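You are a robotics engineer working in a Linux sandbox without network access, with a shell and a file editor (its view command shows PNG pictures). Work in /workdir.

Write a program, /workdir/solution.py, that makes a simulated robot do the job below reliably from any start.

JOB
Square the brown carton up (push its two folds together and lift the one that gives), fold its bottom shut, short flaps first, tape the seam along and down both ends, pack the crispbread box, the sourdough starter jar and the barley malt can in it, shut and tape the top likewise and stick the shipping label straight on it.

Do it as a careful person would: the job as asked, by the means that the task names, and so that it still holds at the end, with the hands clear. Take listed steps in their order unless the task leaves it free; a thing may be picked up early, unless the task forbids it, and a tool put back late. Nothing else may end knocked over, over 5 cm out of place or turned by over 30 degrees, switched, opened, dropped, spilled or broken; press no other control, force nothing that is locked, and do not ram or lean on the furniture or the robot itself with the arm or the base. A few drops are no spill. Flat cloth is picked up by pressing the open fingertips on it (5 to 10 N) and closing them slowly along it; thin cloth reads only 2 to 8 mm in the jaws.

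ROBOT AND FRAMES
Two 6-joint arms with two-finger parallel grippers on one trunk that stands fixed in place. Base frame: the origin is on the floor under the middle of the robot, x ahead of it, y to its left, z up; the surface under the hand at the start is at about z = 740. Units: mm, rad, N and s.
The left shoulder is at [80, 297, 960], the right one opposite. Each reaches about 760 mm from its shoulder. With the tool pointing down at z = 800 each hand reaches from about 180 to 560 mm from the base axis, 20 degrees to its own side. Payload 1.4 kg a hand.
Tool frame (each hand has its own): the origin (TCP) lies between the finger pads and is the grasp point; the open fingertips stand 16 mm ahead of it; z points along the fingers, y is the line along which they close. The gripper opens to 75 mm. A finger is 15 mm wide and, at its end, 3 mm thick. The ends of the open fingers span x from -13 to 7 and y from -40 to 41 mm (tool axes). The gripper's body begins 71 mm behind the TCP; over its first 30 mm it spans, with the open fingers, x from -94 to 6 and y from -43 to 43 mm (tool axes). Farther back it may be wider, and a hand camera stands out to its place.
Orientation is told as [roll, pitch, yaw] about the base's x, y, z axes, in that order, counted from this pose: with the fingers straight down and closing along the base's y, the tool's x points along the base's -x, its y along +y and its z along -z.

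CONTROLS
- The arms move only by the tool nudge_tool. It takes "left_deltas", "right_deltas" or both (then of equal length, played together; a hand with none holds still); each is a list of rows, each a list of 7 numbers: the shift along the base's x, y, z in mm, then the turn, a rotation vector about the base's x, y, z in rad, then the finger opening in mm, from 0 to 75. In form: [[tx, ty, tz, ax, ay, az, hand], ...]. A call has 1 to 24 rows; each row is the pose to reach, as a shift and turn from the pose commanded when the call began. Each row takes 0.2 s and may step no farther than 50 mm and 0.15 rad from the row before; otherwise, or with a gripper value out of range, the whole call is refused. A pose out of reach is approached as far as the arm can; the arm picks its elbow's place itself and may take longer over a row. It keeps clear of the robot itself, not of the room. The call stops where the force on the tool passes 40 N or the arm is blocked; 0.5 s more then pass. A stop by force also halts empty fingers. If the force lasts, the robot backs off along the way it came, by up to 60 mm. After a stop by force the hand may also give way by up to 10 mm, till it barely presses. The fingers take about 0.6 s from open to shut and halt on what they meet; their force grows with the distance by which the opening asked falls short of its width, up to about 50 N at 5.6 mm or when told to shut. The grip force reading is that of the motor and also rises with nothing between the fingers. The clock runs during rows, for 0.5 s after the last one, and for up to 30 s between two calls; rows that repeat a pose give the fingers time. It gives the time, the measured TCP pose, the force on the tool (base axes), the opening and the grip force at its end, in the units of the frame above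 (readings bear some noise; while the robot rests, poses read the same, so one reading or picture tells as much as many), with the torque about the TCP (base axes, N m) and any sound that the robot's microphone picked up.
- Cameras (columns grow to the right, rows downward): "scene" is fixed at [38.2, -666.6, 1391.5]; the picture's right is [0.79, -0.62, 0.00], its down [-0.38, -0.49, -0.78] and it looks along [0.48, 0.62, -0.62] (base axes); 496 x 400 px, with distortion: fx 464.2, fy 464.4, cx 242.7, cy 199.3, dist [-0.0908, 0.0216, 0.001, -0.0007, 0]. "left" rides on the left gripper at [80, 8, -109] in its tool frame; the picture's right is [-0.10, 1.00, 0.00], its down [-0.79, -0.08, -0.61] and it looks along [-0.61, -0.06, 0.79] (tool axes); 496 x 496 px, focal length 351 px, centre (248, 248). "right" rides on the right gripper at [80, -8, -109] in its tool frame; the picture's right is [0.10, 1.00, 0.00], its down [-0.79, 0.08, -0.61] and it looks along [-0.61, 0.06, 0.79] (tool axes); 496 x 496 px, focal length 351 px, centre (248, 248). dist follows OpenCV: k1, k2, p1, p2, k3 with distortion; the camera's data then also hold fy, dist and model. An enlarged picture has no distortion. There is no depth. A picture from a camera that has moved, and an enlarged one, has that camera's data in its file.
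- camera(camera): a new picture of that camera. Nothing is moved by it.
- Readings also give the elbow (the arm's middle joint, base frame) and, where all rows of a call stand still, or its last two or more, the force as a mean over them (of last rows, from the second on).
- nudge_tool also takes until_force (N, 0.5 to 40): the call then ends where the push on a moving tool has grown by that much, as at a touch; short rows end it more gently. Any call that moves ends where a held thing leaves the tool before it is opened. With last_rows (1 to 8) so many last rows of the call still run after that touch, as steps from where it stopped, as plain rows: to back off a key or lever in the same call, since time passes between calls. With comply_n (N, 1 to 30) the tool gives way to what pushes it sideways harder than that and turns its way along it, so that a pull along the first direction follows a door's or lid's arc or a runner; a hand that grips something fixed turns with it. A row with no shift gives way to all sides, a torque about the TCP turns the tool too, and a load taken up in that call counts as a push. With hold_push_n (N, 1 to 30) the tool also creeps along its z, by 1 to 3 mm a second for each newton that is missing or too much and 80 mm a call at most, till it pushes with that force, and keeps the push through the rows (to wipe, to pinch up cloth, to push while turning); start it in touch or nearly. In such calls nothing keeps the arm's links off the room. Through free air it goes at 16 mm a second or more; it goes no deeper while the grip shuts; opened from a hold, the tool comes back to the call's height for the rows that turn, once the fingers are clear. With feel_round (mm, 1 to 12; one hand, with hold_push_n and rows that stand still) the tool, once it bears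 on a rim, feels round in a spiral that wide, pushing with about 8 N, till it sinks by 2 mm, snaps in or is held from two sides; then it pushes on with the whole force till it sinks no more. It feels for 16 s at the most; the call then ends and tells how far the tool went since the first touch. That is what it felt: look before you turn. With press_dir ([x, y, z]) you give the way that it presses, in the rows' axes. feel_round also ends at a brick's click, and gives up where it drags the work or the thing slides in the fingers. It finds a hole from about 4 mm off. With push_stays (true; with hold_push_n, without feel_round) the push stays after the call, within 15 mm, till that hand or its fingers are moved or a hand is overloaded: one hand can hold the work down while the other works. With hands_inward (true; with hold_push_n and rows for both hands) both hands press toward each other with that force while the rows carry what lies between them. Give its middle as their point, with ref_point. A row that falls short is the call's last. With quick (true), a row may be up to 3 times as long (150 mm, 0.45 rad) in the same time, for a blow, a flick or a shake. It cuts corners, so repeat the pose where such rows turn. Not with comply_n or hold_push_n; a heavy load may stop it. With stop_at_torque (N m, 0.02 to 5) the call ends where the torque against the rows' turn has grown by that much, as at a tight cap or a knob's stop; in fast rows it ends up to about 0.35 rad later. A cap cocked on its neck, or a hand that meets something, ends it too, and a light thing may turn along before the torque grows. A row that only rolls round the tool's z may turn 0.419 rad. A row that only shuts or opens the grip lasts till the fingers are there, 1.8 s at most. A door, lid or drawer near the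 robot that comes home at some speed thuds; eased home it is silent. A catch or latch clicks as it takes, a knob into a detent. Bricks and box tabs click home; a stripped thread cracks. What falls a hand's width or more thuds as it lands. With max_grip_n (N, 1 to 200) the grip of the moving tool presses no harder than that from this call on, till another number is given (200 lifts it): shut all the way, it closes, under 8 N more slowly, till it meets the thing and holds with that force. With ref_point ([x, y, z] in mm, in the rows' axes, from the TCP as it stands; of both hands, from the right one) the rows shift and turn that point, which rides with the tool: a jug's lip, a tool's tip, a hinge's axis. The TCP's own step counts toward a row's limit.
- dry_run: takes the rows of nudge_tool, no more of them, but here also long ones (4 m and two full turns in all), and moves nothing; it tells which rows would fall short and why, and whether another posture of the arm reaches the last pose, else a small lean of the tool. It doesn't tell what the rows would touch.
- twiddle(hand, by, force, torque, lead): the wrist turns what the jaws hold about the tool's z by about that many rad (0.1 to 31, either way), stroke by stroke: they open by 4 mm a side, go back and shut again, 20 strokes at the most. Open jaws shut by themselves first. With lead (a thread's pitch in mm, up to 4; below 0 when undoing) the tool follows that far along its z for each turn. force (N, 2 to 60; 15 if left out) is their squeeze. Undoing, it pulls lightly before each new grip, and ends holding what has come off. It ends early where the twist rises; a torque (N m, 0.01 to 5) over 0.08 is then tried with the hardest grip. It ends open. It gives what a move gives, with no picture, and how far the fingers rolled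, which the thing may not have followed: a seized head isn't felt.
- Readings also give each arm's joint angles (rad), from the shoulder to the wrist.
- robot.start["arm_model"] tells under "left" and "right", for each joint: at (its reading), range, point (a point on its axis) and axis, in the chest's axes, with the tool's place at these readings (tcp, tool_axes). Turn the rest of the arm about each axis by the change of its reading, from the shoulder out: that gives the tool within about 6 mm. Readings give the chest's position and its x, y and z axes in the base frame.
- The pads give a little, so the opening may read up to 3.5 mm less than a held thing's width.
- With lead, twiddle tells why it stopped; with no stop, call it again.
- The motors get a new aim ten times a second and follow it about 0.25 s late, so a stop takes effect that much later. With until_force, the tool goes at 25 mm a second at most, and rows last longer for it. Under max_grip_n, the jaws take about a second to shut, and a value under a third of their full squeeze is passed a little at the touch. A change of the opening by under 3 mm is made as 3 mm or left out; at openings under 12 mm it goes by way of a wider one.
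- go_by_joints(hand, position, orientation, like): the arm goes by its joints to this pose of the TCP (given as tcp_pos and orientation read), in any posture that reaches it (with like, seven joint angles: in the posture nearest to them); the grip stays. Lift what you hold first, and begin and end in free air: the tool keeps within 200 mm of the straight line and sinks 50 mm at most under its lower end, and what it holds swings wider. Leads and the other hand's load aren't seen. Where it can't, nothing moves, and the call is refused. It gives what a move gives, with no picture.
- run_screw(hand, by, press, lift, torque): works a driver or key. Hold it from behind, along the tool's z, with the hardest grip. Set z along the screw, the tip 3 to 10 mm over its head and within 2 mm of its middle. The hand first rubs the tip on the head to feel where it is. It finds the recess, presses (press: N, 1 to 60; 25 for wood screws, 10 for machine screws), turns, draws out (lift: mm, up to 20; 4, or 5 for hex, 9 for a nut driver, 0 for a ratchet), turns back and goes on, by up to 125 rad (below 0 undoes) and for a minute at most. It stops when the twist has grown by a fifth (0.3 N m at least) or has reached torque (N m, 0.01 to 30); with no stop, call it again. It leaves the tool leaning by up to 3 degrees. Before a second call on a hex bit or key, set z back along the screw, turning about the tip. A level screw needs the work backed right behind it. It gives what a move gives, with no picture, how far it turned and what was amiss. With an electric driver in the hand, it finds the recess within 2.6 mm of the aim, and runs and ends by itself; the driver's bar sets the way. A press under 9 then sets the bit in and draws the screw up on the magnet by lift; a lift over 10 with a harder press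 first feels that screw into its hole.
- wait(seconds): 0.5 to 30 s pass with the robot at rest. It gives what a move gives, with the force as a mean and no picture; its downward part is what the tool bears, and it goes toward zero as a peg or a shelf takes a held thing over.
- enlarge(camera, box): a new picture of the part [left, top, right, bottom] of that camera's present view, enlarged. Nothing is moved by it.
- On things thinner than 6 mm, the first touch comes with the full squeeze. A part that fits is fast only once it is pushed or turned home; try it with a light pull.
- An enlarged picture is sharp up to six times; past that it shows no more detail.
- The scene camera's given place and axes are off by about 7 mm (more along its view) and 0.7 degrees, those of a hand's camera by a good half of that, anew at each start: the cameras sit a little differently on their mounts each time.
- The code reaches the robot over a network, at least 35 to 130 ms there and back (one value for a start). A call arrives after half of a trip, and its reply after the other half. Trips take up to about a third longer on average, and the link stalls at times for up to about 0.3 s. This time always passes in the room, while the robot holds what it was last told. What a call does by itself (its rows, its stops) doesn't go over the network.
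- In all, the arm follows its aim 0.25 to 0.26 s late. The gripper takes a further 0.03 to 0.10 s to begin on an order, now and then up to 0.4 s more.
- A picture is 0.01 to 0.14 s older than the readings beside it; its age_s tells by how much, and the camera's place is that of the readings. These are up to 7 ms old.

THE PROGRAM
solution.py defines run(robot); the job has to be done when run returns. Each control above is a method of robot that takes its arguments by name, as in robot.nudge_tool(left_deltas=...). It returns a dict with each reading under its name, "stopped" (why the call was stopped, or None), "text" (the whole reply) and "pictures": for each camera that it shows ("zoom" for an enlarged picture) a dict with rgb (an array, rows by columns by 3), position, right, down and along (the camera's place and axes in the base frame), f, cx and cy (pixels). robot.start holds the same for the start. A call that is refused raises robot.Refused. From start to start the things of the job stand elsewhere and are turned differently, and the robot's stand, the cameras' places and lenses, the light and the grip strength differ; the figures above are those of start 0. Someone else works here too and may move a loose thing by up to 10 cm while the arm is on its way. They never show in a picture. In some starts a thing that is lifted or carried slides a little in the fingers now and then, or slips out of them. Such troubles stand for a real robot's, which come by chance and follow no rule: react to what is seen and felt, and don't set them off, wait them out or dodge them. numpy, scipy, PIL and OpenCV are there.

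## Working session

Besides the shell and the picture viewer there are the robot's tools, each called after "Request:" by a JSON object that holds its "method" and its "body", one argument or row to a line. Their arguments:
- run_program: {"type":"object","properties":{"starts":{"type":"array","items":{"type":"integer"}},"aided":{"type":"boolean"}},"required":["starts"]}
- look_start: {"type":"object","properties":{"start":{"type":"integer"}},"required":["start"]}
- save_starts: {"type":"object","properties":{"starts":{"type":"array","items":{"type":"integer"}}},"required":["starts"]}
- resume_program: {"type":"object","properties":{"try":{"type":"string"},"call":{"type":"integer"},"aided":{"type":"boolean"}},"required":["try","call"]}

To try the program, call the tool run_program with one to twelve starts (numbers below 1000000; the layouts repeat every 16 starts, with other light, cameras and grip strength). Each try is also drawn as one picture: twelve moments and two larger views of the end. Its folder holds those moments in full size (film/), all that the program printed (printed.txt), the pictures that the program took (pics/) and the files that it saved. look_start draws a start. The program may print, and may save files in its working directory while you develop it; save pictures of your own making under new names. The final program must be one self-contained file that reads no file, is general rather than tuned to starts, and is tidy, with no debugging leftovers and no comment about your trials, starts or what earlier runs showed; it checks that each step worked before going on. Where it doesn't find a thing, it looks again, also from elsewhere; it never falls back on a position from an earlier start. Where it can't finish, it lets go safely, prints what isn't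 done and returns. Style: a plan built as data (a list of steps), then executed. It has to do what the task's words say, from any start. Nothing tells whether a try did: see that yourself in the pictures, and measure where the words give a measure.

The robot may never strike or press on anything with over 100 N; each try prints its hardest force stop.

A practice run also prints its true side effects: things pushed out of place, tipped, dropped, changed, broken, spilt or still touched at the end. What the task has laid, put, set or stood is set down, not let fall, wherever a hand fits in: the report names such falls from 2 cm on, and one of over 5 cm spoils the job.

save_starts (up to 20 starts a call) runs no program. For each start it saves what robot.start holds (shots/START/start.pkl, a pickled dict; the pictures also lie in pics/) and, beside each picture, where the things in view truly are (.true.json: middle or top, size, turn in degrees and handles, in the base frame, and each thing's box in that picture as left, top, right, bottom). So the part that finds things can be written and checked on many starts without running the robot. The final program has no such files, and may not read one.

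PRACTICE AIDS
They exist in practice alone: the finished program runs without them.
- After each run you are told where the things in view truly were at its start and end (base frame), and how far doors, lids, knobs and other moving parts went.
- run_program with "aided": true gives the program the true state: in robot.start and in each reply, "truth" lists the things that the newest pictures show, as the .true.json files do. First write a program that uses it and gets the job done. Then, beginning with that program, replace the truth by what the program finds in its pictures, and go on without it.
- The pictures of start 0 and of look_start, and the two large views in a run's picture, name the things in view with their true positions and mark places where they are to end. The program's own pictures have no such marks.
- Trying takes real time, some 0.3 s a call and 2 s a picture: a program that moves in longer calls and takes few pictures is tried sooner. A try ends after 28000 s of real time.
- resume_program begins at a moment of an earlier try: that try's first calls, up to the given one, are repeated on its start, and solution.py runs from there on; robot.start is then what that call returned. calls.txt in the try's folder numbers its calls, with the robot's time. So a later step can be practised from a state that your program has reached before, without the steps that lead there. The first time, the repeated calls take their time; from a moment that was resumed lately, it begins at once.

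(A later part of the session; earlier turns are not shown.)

View /workdir/tmp/a.png

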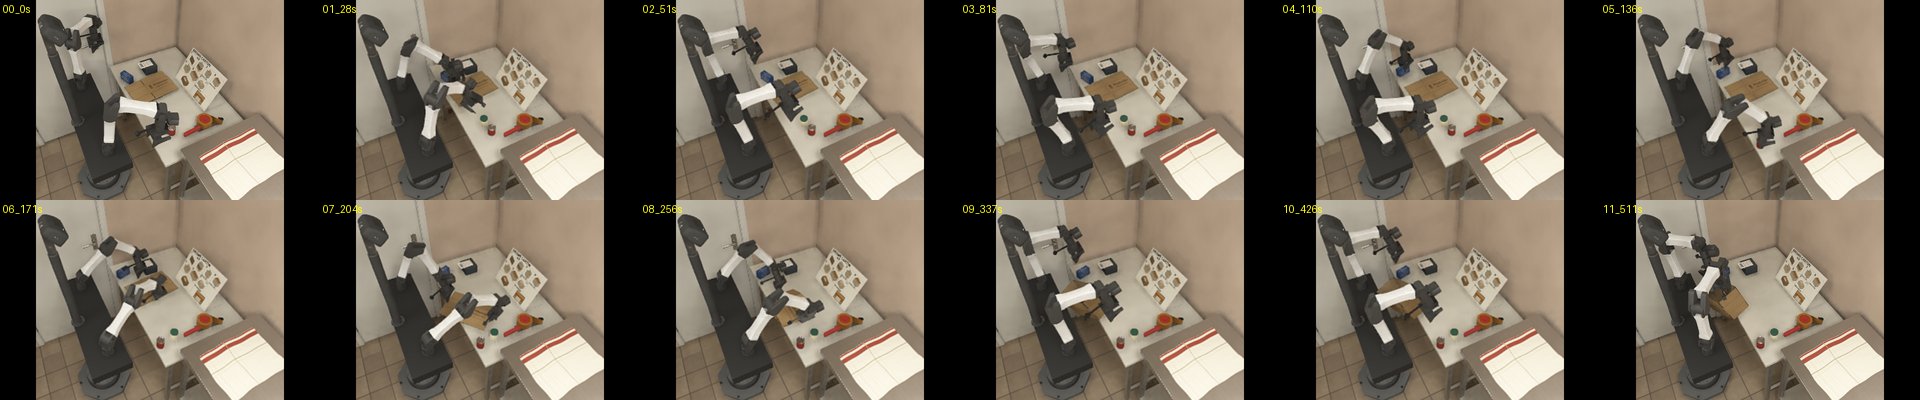

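```bash
cd /workdir; wc -l src/*.py; cat src/50_bench.py
```

```text
   246 src/10_geometry.py
   409 src/20_arms.py
   307 src/30_vision.py
   212 src/40_things.py
   249 src/50_bench.py
   130 src/60_goods.py
   272 src/70_carton.py
   169 src/75_flaps.py
   169 src/80_tape.py
    76 src/85_pack.py
    96 src/87_label.py
    94 src/90_plan.py
  2429 total


# ---------------------------------------------------------------- the work bench

LOOKOUT = {hand: Pose((330, 290 * SIDE[hand], 1035), down(-3 * SIDE[hand], 20)) for hand in HANDS}
# Postures (x, y, z, yaw, lean, side, as for the left hand) from which the cameras show the arms' errors.
POSTURES = ((400, 150, 1020, -25, 16, 0), (430, 140, 900, -85, 5, 0), (440, 170, 930, 20, 5, -40),
            (330, 110, 880, -35, 35, 0), (470, 150, 900, -110, -5, 25))


def mirrored(x, y, z, yaw, lean, side):
    return {hand: Pose((x, y * s, z), down(yaw * s, lean, side * s)) for hand, s in SIDE.items()}


def best_fit(fits):
    return max(filter(None, fits), key=lambda fit: fit.match, default=None)


class Bench:
    """What is known of the table and the things on it, with the means to look at them and to get about."""

    def __init__(self, robot):
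        self.arms, self.things = Arms(robot), {}
        self.eyes = Eyes(self.arms, self.things)
        self.edge = self.ends = self.site = self.flat_site = None
        self.held, self.homes, self.lost, self.packed = {}, {}, {}, set()
        self.sights, self.landings = [], []

    @property
    def carton(self):
        return self.things['carton']

    @property
    def free(self):
        return [hand for hand in HANDS if hand not in self.held]

    def put(self, thing):
        self.things[thing.name] = thing
        return thing

    def hold(self, hand, thing, pose):
        """The hand has the thing at about that pose in tool axes, centred and squared by the jaws."""
        self.things.pop(thing.name, None)
        if not thing.round_one:
            across = pose.R[:, 1] * np.sign(pose.R[1, 1])
            pose = Pose(R=from_rotvec(np.cross(across, Y))) * pose
        pose = pose.shifted(-pose(thing.grip_y * Y)[1] * Y)
        middle = pose(20 * X if thing.name == GUN.name else 0 * X)
        if hand not in self.held:
            self.arms.goal[hand] = Way(self.arms.aim(hand), None, -thing.weight * Z, middle)
        self.held[hand] = thing.moved(pose)
        self.arms.load[hand] = Load(thing.weight, middle, np.column_stack([pose(thing.balls[:, :3]), thing.balls[:, 3]]))

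    def release(self, hand, pose=None):
        thing, way, load = self.held.pop(hand), self.arms.goal[hand], self.arms.load[hand]
        self.arms.goal[hand] = Way(way.pose, None, way.force + load.weight * Z, load.middle)
        self.arms.load[hand] = Load()
        if pose is not None:
            self.put(thing.moved(pose))

    def grips(self, hand, thing):
        return abs(self.arms.opening(hand) + 1.5 - thing.width) < 7

    def check_grip(self, hand):
        if not self.grips(hand, self.held[hand]):
            raise Trouble(f'the {self.held[hand].name} has left the fingers')

    def look_in_hand(self, hand, cameras):
        """Measures how the held thing lies between the jaws."""
        self.check_grip(hand)
        thing, tool = self.held[hand], self.arms.pose(hand)
        views = self.views(thing.between(tool), cameras)
        guesses = [thing.moved(Pose(R=turn(Y, angle)) * thing.pose).between(tool) for angle in (0, -10, 10)]
        found = best_fit(self.eyes.fit(guess, views, (16, 12, 8, 5, 3, 2), learn=False) for guess in guesses)
        if found:
            self.hold(hand, thing, tool.inv() * found.pose)
        return self.held[hand]

    def lift(self, hand, height):
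        self.arms.run({hand: Way(self.arms.aim(hand).shifted(height * Z), pace=8, rest=1)})

    def blocks(self, without=()):
        """The table, what stands beside and behind it, and the things on it."""
        if self.ends is None:
            room = (((150, -900, 0), (1200, 900, 830)), ((0, 450, 0), (1200, 900, 2000)),
                    ((0, -900, 0), (1200, -450, 920)), ((620, -900, 0), (1200, 900, 1200)))
            return [block(Pose(), *corners) for corners in room]
        right, left = self.ends
        room = (((self.edge - 10, -900, 0), (1200, 900, TABLE - 10)), ((0, left + 110, 0), (1200, 1200, 2000)),
                ((0, -1200, 0), (1200, right - 100, 910)))
        leaflet = block(Pose((max(630, self.edge + 370), 0, TABLE), turn(Y, 26)), (0, -270, -100), (300, 380, 320))
        return [block(Pose(), *corners) for corners in room] + [leaflet] + \
            [part for name, thing in self.things.items() if name not in without for part in thing.blocks()]

    def ease(self, stages, without=()):
        """The least free distance (mm) that these stages leave, a joint near its end counting as little."""
        router, in_joints, in_room = Router(self.arms, self.blocks(without)), 60.0, 60.0
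        for stage in stages:
            joints = {hand: joints_for(hand, way.pose) for hand, way in stage.items()}
            for hand, (q, room) in joints.items():
                other = joints[OTHER[hand]][0] if len(joints) == 2 else None
                in_joints = min(in_joints, 150 * room - 5)
                if room > 0:
                    in_room = min(in_room, router.clearance(hand, q, other, stage[hand].gap))
        return float(min(in_joints, in_room, in_joints + in_room - 15))

    def go(self, targets, pace=45.0):
        """Brings hands through free air to their targets, each a pose or a Way. Fingers shut first and open last."""
        arms = self.arms
        arms.regain()
        ways = {hand: target if isinstance(target, Way) else Way(target) for hand, target in targets.items()}
        for idle in set(HANDS) - set(ways) - set(self.held):
            joints = {hand: joints_for(hand, ways.get(hand, arms.goal[hand]).pose)[0] for hand in HANDS}
            if not arms.goal[idle].force.any() and Router(arms, []).between(joints) < 22:
                ways[idle] = Way(HOME[idle])
        arms.trim.update({hand: np.zeros(6) for hand in ways})
        shutting = {hand: Way(arms.aim(hand), way.gap, rest=2) for hand, way in ways.items()
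                    if way.gap is not None and way.gap < arms.gap[hand] - 3}
        if shutting:
            arms.run(shutting)
        stages = Router(arms, self.blocks()).stages({hand: way.pose for hand, way in ways.items()}, pace)
        arms.run(*stages, {hand: Way(way.pose, way.gap, rest=1) for hand, way in ways.items()})

    def watching(self, hands, point, distance):
        """A free stage in which the hands' cameras have a point well in view."""
        def choices(hand):
            for rise, swing in itertools.product((50, 40, 62), (20, 0, 40, -20, -40)):
                yaw = bearing(point - FOOT[hand]) - swing * SIDE[hand]
                R = down(yaw, 70 - rise)
                eye = point + distance * (sin(rise) * Z - cos(rise) * heading(yaw))
                yield Way(Pose(eye - R @ vec(80, 0, -109), R), 75)

        best = [sorted(choices(hand), key=lambda way: -min(30.0, self.ease([{hand: way}])))[:6] for hand in hands]
        return max((dict(zip(hands, ways)) for ways in itertools.product(*best)),
                   key=lambda stage: min(30.0, self.ease([stage])))

    def views(self, thing, hands):
        views = [self.eyes.hand_view(hand) for hand in hands]
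        return views + [self.eyes.scene_view(thing.pose.p, 150 + thing.girth / 2.5)]

    def find(self, thing, views):
        """The thing wherever on the table these views show it, or None."""
        taken = [other.block() for name, other in self.things.items() if name != thing.name]
        taken.append(block(Pose(), (0, -900, 0), ((self.edge or 300) + 10, 900, 1000)))
        turns = np.arange(0, thing.period or 1, 8)
        best = None
        for guess in self.eyes.patches(thing, views, taken):
            guess = self.eyes.search(guess, views[:7], min(100.0, thing.girth / 7), turns, 9)
            found = self.eyes.fit(guess, views, (20, 14, 10, 7, 5, 3, 2), learn=False)
            if found and (best is None or found.match > best.match):
                best = found
            if best and best.match > 0.65:
                break
        return best

    def locate(self, thing, views):
        """The thing where it was expected or near there, or None."""
        found = self.eyes.fit(thing, views, learn=False)
        if found is None or found.match < 0.65:
            turns = np.arange(-40, 41, 8) if thing.period else [0]
            other = self.eyes.fit(self.eyes.search(thing, views, 126, turns, 9), views, learn=False)
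            if other and (found is None or other.match > found.match + 0.05):
                found = other
        return found

    def measure(self, thing, views, rivals=None):
        """Locates a thing and learns from it. Where it fits poorly, its rivals are tried too."""
        found = self.locate(thing, views)
        if rivals and (found is None or found.match < 0.85):
            other = best_fit(self.locate(rival, views) for rival in rivals(found or thing))
            if other and (found is None or other.match > found.match + 0.05):
                found = other
        return found and self.eyes.fit(found, views, (3, 2))

    def overviews(self):
        """Views of the whole table, from one place after another."""
        for poses in (LOOKOUT, mirrored(*POSTURES[0]), HOME):
            self.go({hand: Way(poses[hand], 75) for hand in self.free})
            yield [self.eyes.hand_view(hand) for hand in self.free] + [self.eyes.scene_view(vec(480, 0, TABLE), 1100)]

    def look(self, thing, hands=HANDS, rivals=None):
        """Measures a thing from where the hands are; if that fails, they look from elsewhere and come back."""
        stations = {hand: self.arms.goal[hand] for hand in self.free}
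        for went, views in enumerate(itertools.chain([self.views(thing, hands)], self.overviews())):
            found = self.measure(thing, views, rivals) or self.find(thing, views)
            if found:
                self.sights = views
                self.put(found)
                if went and found.pose.gap_to(thing.pose)[0] < 15:
                    self.go(stations)
                return found
        raise Trouble(f'the {thing.name} is not to be seen')

    def inspect(self, expected=None):
        """The free hands stand back and measure the carton, in whatever state it is."""
        carton = self.put(expected or self.carton)
        self.go(self.watching(self.free, carton.pose.p, 330))
        return self.look(carton, self.free, lambda found: found.rivals() + self.landings)

    def retrieve(self, name):
        """Looks for a thing that has slipped from the fingers, however it has come to lie."""
        for views in self.overviews():
            found = best_fit(self.find(resting, views) for resting in RESTINGS[name])
            if found:
                return self.put(found)
        return None


def calibrate(bench, views):
    """Finds the flat carton, and from it the errors of the arms and cameras."""
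    arms, eyes, reaches = bench.arms, bench.eyes, (35, 25, 18, 12, 8, 5, 3, 2, 2)
    slots = np.array([(-35, side * y, 4.5) for side in (1, -1) for y in range(60, 120, 5)])
    for guess in list(eyes.patches(Carton().posed(), views[:5], [])):
        arms.errors, arms.doubt = first_errors()
        carton = eyes.fit(eyes.search(guess, views[2:5], 96, np.arange(0, 180, 6), 12), views, reaches)
        if carton and carton.match > 0.65:
            poses = [carton.pose.turned(Z, angle) for angle in (0, 180)]
            carton = carton.posed(min(poses, key=lambda pose: np.nanmean(eyes.shade(views, pose(slots), 'light'))))
            arms.errors, arms.doubt = first_errors()
            return eyes.fit(carton, views, reaches) or carton
    raise Trouble('the flat carton is not to be seen')


def survey(bench):
    """Finds everything on the table, and the errors of the arms and cameras."""
    eyes, views = bench.eyes, []
    bench.things.clear()
    bench.ends = None
    for poses in (LOOKOUT, HOME, *[mirrored(*posture) for posture in POSTURES]):
        bench.go({hand: Way(pose, 75) for hand, pose in poses.items()})
        views += [eyes.hand_view(hand) for hand in HANDS]
        if poses is HOME:
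            views.append(eyes.scene_view(vec(480, 0, TABLE), 1100))
    bench.go(HOME)
    bench.put(calibrate(bench, views))
    lines = np.array([[(x, y, TABLE) for y in range(-400, 400, 10)] for x in range(170, 420, 5)])
    light = np.array([eyes.shade([view], lines, 'light') for view in views])
    steps = np.nanmean(np.abs(light[:, 2:] - light[:, :-2]).clip(0, 0.1), (0, 2))
    bench.edge = float(lines[1 + np.nanargmax(steps), 0, 0])
    for thing in (GUN, FEEDER, *GOODS):
        found = bench.find(thing, views)
        if found is None:
            raise Trouble(f'the {thing.name} is not to be seen')
        views.append(eyes.scene_view(found.pose.p, 150 + thing.girth / 4))
        bench.put(eyes.fit(found, views, (5, 3, 2)) or found)
    sides = np.concatenate([thing.footprint()[:, 1] for thing in bench.things.values()])
    bench.ends = sides.min(), sides.max()
    bench.site = vec(max(450.0, bench.edge + 95), 0, TABLE)
    bench.homes[GUN.name] = bench.things[GUN.name].pose
```

```bash
cd /workdir; cat src/30_vision.py
```

```text
# ---------------------------------------------------------------- pictures

FINGER = np.vstack([box_corners((-12, -2, 15), (7, 6, 19)), box_corners((-30, -2, -56), (8, 25, -50)),
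                    box_corners((-82, -2, -71), (8, 30, -66))])


def ramp(values, none, full):
    return np.clip((values - none) / (full - none), 0, 1)


def sample(image, uv, outside=0.0):
    """Values of a picture at places (..., 2)."""
    flat = (uv.reshape(-1, 2) - 0.5).astype(np.float32)
    flat = np.pad(flat, ((0, 256 - len(flat) % 256), (0, 0))).reshape(-1, 256, 2)
    values = cv2.remap(image, flat, None, cv2.INTER_LINEAR, borderValue=outside)
    return values.reshape(-1, *image.shape[2:])[:uv.size // 2].reshape(uv.shape[:-1] + image.shape[2:])


class View:
    """A picture, with the state of the arms when it was taken."""

    def __init__(self, arms, camera, picture, whites):
        self.camera = camera
        self.rgb = cv2.GaussianBlur(np.asarray(picture['rgb'], np.float32), (0, 0), 0.7) + 4
        self.size = vec(*self.rgb.shape[1::-1])
        self.focal, self.centre = picture['f'], vec(picture['cx'], picture['cy'])
        left, _, right = np.linalg.svd(np.column_stack([picture[k] for k in ('right', 'down', 'along')]))
        self.told = Pose(picture['position'], left @ right)
        self.joints = {hand: arms.bent_joints(hand) for hand in HANDS}
        self.gaps = {hand: arms.opening(hand) for hand in HANDS}
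        self.shake = np.zeros(6) + 1e-6
        if camera in HANDS:
            self.told = arms.reading(camera).inv() * self.told
            self.shake = vec(0.7, 0.7, 0.7, 0.002, 0.002, 0.002) * (1 + norm(arms.goal[camera].force) / 3)
        self.whites, self.maps, self.brightness = whites, {}, None
        self.add_white(self.eye(arms.errors))

    def add_white(self, eye):
        """The table's colour, where enough of it shows, goes to this camera's list."""
        spots = np.array([(x, y, TABLE) for x in range(330, 640, 8) for y in range(-420, 420, 8)])
        colours = sample(self.rgb, self.pixels(eye, spots)[0], math.nan)
        colours = colours[np.isfinite(colours[:, 0]) & (colours[:, 1] > 70)]
        if len(colours) > 150:
            blue = colours[:, 2]
            white = np.median(colours[(blue >= np.percentile(blue, 65)) & (blue <= np.percentile(blue, 90))], 0)
            if white[0] < 1.55 * white[2]:
                self.whites.setdefault(self.camera, []).append(white)
                self.brightness = white[1]

    def eye(self, errors):
        """The camera's true pose."""
        own = errors[ERROR_SLOT[self.camera]]
        if self.camera == 'scene':
            return displaced(self.told, own)
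        return true_tool(self.camera, self.joints[self.camera], errors) * displaced(self.told, own[12:])

    def eye_by_errors(self, errors):
        """How the camera shifts and turns with each unknown error."""
        change = np.zeros((6, len(errors)))
        if self.camera == 'scene':
            change[:, ERROR_SLOT['scene']] = np.eye(6)
        else:
            q = self.joints[self.camera] + errors[ERROR_SLOT[self.camera]][:6]
            place, by_foot = footing(self.camera, errors).inv()(self.eye(errors).p), np.eye(6)
            by_foot[:3, 3:] = -skew(place - FOOT[self.camera])
            change[:, ERROR_SLOT[self.camera]] = np.hstack(
                [jacobian(self.camera, q, place), by_foot, np.kron(np.eye(2), tool_at(self.camera, q).R)])
        return change

    def pixels(self, eye, points):
        seen = eye.inv()(points)
        return self.centre + self.focal * seen[..., :2] / np.maximum(seen[..., 2:], 1.0), seen[..., 2]

    def colour(self, kind):
        """For each pixel, how much it looks like that kind of surface (0 to 1)."""
        if not self.maps:
            white = np.median(self.whites.get(self.camera, [vec(205, 192, 174)]), 0)
            white = white * (self.brightness or white[1]) / white[1]
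            red, green, blue = np.moveaxis(np.log(self.rgb / white).astype(np.float32), 2, 0)
            u, v, light = red - green, green - blue, np.exp(green)
            warm, off = (0.48 * u + 0.875 * v) / 0.33, np.abs(0.875 * u - 0.48 * v)
            plain = ramp(np.hypot(u, v), 0.24, 0.14)
            self.maps = {
                'card': ramp(warm, 0.15, 0.9) * ramp(off, 0.25, 0.15) * ramp(light, 0.08, 0.16),
                'orange': ramp(warm, 0.7, 1.9) * ramp(off, 0.4, 0.25),
                'red': ramp(u - 0.5 * v, 0.12, 0.65),
                'green': ramp(-u, 0.06, 0.33) * ramp(v, -0.08, 0.0),
                'blue': ramp(-v - 0.3 * u, 0.12, 0.4),
                'dark': plain * ramp(light, 0.7, 0.45),
                'pale': ramp(light, 0.45, 0.85) * ramp(np.hypot(u, v), 0.26, 0.12),
                'light': light}
        return self.maps[kind]

    def hidden(self, errors, depth, screens=()):
        """1 where the robot or a screen (the corners of a convex part) may stand in front of something at that depth."""
        eye, mask = self.eye(errors), np.zeros(self.rgb.shape[:2], np.float32)
        for corners in screens:
            uv, far = self.pixels(eye, corners)
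            if far.min() > 20 and far.mean() < depth:
                cv2.fillConvexPoly(mask, cv2.convexHull(uv.astype(np.int32)), 1.0)
        for hand in HANDS:
            if hand == self.camera:
                mask[int(0.73 * len(mask)):] = 1
                for side in (1, -1):
                    finger = (FINGER + self.gaps[hand] / 2 * Y) * (1, side, 1)
                    uv = self.pixels(eye, true_tool(hand, self.joints[hand], errors)(finger))[0]
                    cv2.fillConvexPoly(mask, cv2.convexHull(uv.astype(np.int32)), 1.0)
            else:
                q = self.joints[hand] + errors[ERROR_SLOT[hand]][:6]
                middles, radii = arm_balls(hand, q, hand_balls(hand, self.gaps[hand]))
                for uv, far, radius in zip(*self.pixels(eye, footing(hand, errors)(middles)), radii):
                    if radius < far < depth + 100:
                        cv2.circle(mask, tuple(int(k) for k in uv), int(self.focal * (radius + 3) / far), 1.0, -1)
        return mask


class Outline:
    """Spots along the outline of convex parts in a view: each lies on the edge between two corners.

    A 'blank' part only hides the outline of others; a 'pale' one is drawn on top of them.
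    """

    def __init__(self, view, eye, parts, spacing):
        corners = np.vstack([corners for _, corners in parts])
        uv, depth = view.pixels(eye, corners)
        cover = np.zeros(view.rgb.shape[:2], np.float32)
        spots, first = [np.zeros((0, 6))], 0
        for number, (_, own) in enumerate(parts):
            index, first = np.arange(first, first + len(own)), first + len(own)
            if depth[index].min() < 20:
                continue
            ring = index[cv2.convexHull(uv[index].astype(np.float32), returnPoints=False)[:, 0]]
            cv2.fillConvexPoly(cover, np.round(16 * (uv[ring] - 0.5)).astype(np.int32), 1.0, shift=4)
            sides = uv[np.roll(ring, -1)] - uv[ring]
            lengths = np.linalg.norm(sides, axis=1) + 1e-9
            along = np.arange(spacing / 2, lengths.sum(), spacing)
            side = np.searchsorted(np.cumsum(lengths), along)
            share = 1 - (np.cumsum(lengths)[side] - along) / lengths[side]
            outward = sides[side, ::-1] * (1, -1) / lengths[side, None]
            spots.append(np.column_stack([ring[side], np.roll(ring, -1)[side], share, outward, 0 * side + number]))
        spots = np.vstack(spots)
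        start, end, share = spots[:, 0].astype(int), spots[:, 1].astype(int), spots[:, 2]
        self.uv = uv[start] + share[:, None] * (uv[end] - uv[start])
        kinds = np.array([kind for kind, _ in parts])[spots[:, 5].astype(int)]
        covered = np.maximum(*(sample(cover, self.uv + k * spots[:, 3:5]) for k in (2.0, 4.0)))
        keep = ((covered < 0.3) | (kinds == 'pale')) & (kinds != 'blank')
        share = share * depth[start] / (share * depth[start] + (1 - share) * depth[end])
        self.start, self.end, self.share, self.uv = start[keep], end[keep], share[keep, None], self.uv[keep]
        self.outward, self.kinds, self.depth = spots[keep, 3:5], kinds[keep], float(np.mean(depth))

    def points(self, corners):
        return corners[self.start] + self.share * (corners[self.end] - corners[self.start])

    def measure(self, view, hidden, reach):
        """Where the colour ends along each spot's normal: the pixel, whether it was found, whether it could be."""
        width = max(6, int(reach))
        offsets = np.arange(-2 * math.ceil(reach) - width, 2 * math.ceil(reach) + width + 1) / 2
        places = self.uv[:, None] + offsets[:, None] * self.outward[:, None]
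        profile = np.zeros(places.shape[:2])
        for kind in set(self.kinds):
            profile[self.kinds == kind] = sample(view.colour(kind), places[self.kinds == kind])
        sums = [np.cumsum(values, 1) for values in (profile, sample(hidden, places, 1.0))]
        inner, outer = sums[0][:, width:-width] - sums[0][:, :-2 * width], sums[0][:, 2 * width:] - sums[0][:, width:-width]
        blind = sums[1][:, 2 * width:] - sums[1][:, :-2 * width] > 0.5
        middles = offsets[width:-width] + 0.25
        step = (inner - outer) / width
        best = np.argmax(np.where(blind, -1, step) - 0.15 * np.abs(middles) / reach, 1)
        rows, at = np.arange(len(best)), np.clip(best, 1, len(middles) - 2)
        before, here, after = (step[rows, at + k] for k in (-1, 0, 1))
        found = (here > 0.4) & ~blind[rows, at] & (at == best)
        fine = np.clip(0.25 * (after - before) / np.maximum(2 * here - before - after, 1e-3), -0.5, 0.5)
        return self.uv + (middles[at] + fine)[:, None] * self.outward, found, ~blind[:, len(middles) // 2] | found


class Eyes:
    """Finds things by their outlines, and learns the arms' and cameras' errors while it does."""

    def __init__(self, arms, things):
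        self.arms, self.things = arms, things
        self.scene = {k: v for k, v in arms.robot.start['pictures']['scene'].items() if k != 'rgb'}
        self.frame = arms.robot.start['pictures']['scene']['rgb'].shape[1::-1]
        self.whites = {}

    def hand_view(self, hand):
        return View(self.arms, hand, self.arms.call('camera', camera=hand)['pictures'][hand], self.whites)

    def scene_view(self, point, width):
        """The scene camera's view of a patch that wide round a point."""
        seen = [np.dot(point - vec(*self.scene['position']), self.scene[k]) for k in ('right', 'down', 'along')]
        size = np.minimum(self.scene['f'] * width / seen[2], self.frame)
        middle = vec(self.scene['cx'], self.scene['cy']) + self.scene['f'] * vec(*seen[:2]) / seen[2]
        corner = np.clip(middle - size / 2, 0, self.frame - size)
        reply = self.arms.call('enlarge', camera='scene', box=[int(k) for k in (*corner, *(corner + size))])
        return View(self.arms, 'scene', reply['pictures']['zoom'], self.whites)

    def screens(self, thing):
        """The parts of other things that are high enough to hide some of this one."""
        lowest = min(corners[:, 2].min() for _, corners in thing.parts())
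        return [corners for other in self.things.values() if other.name != thing.name
                for _, corners in other.parts() if corners[:, 2].max() > lowest + 15]

    def patches(self, thing, views, taken):
        """The thing moved to the places where most of its colour shows, outside the taken blocks."""
        kind, corners = thing.parts()[0]
        grid = np.array([[(x, y, corners[:, 2].mean()) for y in range(-620, 621, 10)] for x in range(220, 860, 10)])
        shade = np.nan_to_num(self.shade(views, grid, kind))
        for other in taken:
            shade *= off_block(grid[..., None, :], 0, *other) > 10
        shade = cv2.GaussianBlur(shade, (0, 0), min(6.0, thing.girth / 120))
        for _ in range(3):
            place = grid[np.unravel_index(np.argmax(shade), shade.shape)]
            shade[np.linalg.norm(grid - place, axis=-1) < 90] = 0
            yield thing.moved(Pose(level(place, thing.pose.p[2]), thing.pose.R))

    def search(self, thing, views, span, turns, step):
        """The thing shifted over the table and turned to where its outline fits best."""
        ticks = np.arange(-span, span + 1, step)
        shifts = np.array([(x, y, 0.0) for x in ticks for y in ticks])
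        scores = np.zeros((len(turns), len(shifts)))
        for view in views:
            eye, soft = view.eye(self.arms.errors), {}
            depth = float(view.pixels(eye, thing.pose.p)[1])
            if depth < 60:
                continue
            width = max(2.0, 0.8 * step * view.focal / depth)
            shown = 1 - view.hidden(self.arms.errors, depth, self.screens(thing))
            for row, angle in zip(scores, turns):
                parts = thing.moved(thing.pose.turned(Z, angle)).parts()
                outline = Outline(view, eye, parts, max(width, thing.girth / 70 * view.focal / depth))
                uv = view.pixels(eye, shifts[:, None] + outline.points(np.vstack([c for _, c in parts])))[0]
                for kind in set(outline.kinds):
                    if kind not in soft:
                        soft[kind] = cv2.GaussianBlur((view.colour(kind) - 0.5) * shown, (0, 0), width / 2)
                    own = outline.kinds == kind
                    inner, outer = (sample(soft[kind], uv[:, own] + k * width * outline.outward[own]) for k in (-1, 1))
                    row += np.minimum(inner, -outer).clip(-0.15, None).sum(1) / len(own)
        angle, shift = np.unravel_index(np.argmax(scores), scores.shape)
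        return thing.moved(thing.pose.turned(Z, turns[angle]).shifted(shifts[shift]))

    def fit(self, thing, views, reaches=(12, 8, 5, 3, 2), learn=True):
        """The thing as it fits the views best, or None where too little of its outline is borne out."""
        own, known = len(thing.spread), len(self.arms.errors)
        x = np.zeros(own + known + 6 * len(views))
        prior = np.diag(np.concatenate([thing.spread, np.ones(known)] + [view.shake for view in views]) ** -2.0)
        prior[own:own + known, own:own + known] = np.linalg.inv(self.arms.doubt)
        hidden = {}

        def corners_at(values):
            return np.vstack([corners for _, corners in thing.varied(values).parts()])

        for reach in reaches:
            errors, corners = self.arms.errors + x[own:own + known], corners_at(x[:own])
            parts = thing.varied(x[:own]).parts()
            by_own = np.stack([(corners_at(x[:own] + 0.01 * e) - corners) / 0.01 for e in np.eye(own)], -1)
            sights, could = [], 0
            for number, view in enumerate(views):
                slot = slice(own + known + 6 * number, own + known + 6 * number + 6)
                eye = view.eye(errors)
                eye = Pose(eye.p + x[slot][:3], from_rotvec(x[slot][3:]) @ eye.R)
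                outline = Outline(view, eye, parts, 5.0)
                if not len(outline.uv) or outline.depth < 60:
                    continue
                if number not in hidden:
                    hidden[number] = view.hidden(errors, outline.depth, self.screens(thing))
                scale = view.focal / outline.depth
                pixels, found, visible = outline.measure(view, hidden[number], max(2.0, reach * scale))
                points = outline.points(corners)
                uv, depth = view.pixels(eye, points)
                slant = np.sum((uv - view.centre) * outline.outward, 1) / view.focal
                pull = np.column_stack([outline.outward, -slant]) @ eye.R.T * (view.focal / depth[:, None])
                by_eye = np.hstack([-pull, np.cross(pull, points - eye.p)])
                rows = np.zeros((len(uv), len(x)))
                moves = by_own[outline.start] + outline.share[..., None] * (by_own[outline.end] - by_own[outline.start])
                rows[:, :own] = np.einsum('nk,nkp->np', pull, moves)
                rows[:, own:own + known], rows[:, slot] = by_eye @ view.eye_by_errors(errors), by_eye
                noise = max(0.7, 0.6 * scale, reach * scale / 4)
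                sights.append(np.column_stack([rows, np.sum((pixels - uv) * outline.outward, 1)])[found] / noise)
                could += visible.sum()
            sights = np.vstack(sights + [np.zeros((0, len(x) + 1))])
            rows, misses, change = sights[:, :-1], sights[:, -1], np.zeros(len(x))
            for softness in (9, 4, 2, 1.5, 1.5):
                weights = 0.15 / (1 + (misses - rows @ change) ** 2 / softness)
                knowledge = prior + rows.T @ (weights[:, None] * rows)
                change = np.linalg.solve(knowledge, rows.T @ (weights * misses) - prior @ x)
            x += change
        borne_out = np.sum(np.abs(misses - rows @ change) < 2.5)
        doubt = np.linalg.inv(knowledge)
        fitted = thing.varied(x[:own])
        fitted.match, fitted.doubt = borne_out / max(could, 1), np.sqrt(np.diag(doubt)[:own])
        if borne_out < 20 or fitted.match < thing.least_match:
            return None
        if learn:
            self.arms.errors = self.arms.errors + x[own:own + known]
            self.arms.doubt = doubt[own:own + known, own:own + known] + np.diag((0.01 * ERROR_SIZE) ** 2)
        return fitted

    def shade(self, views, points, kind):
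        """How much each point looks like that kind of surface, as a mean over the views that show it."""
        total, count = np.zeros(points.shape[:-1]), np.zeros(points.shape[:-1])
        for view in views:
            eye = view.eye(self.arms.errors)
            uv, depth = view.pixels(eye, points)
            shown = (depth > 60) & (sample(view.hidden(self.arms.errors, depth.mean()), uv, 1.0) < 0.5)
            total, count = total + shown * sample(view.colour(kind), uv), count + shown
        return np.where(count > 0, total / np.maximum(count, 1), math.nan)
```

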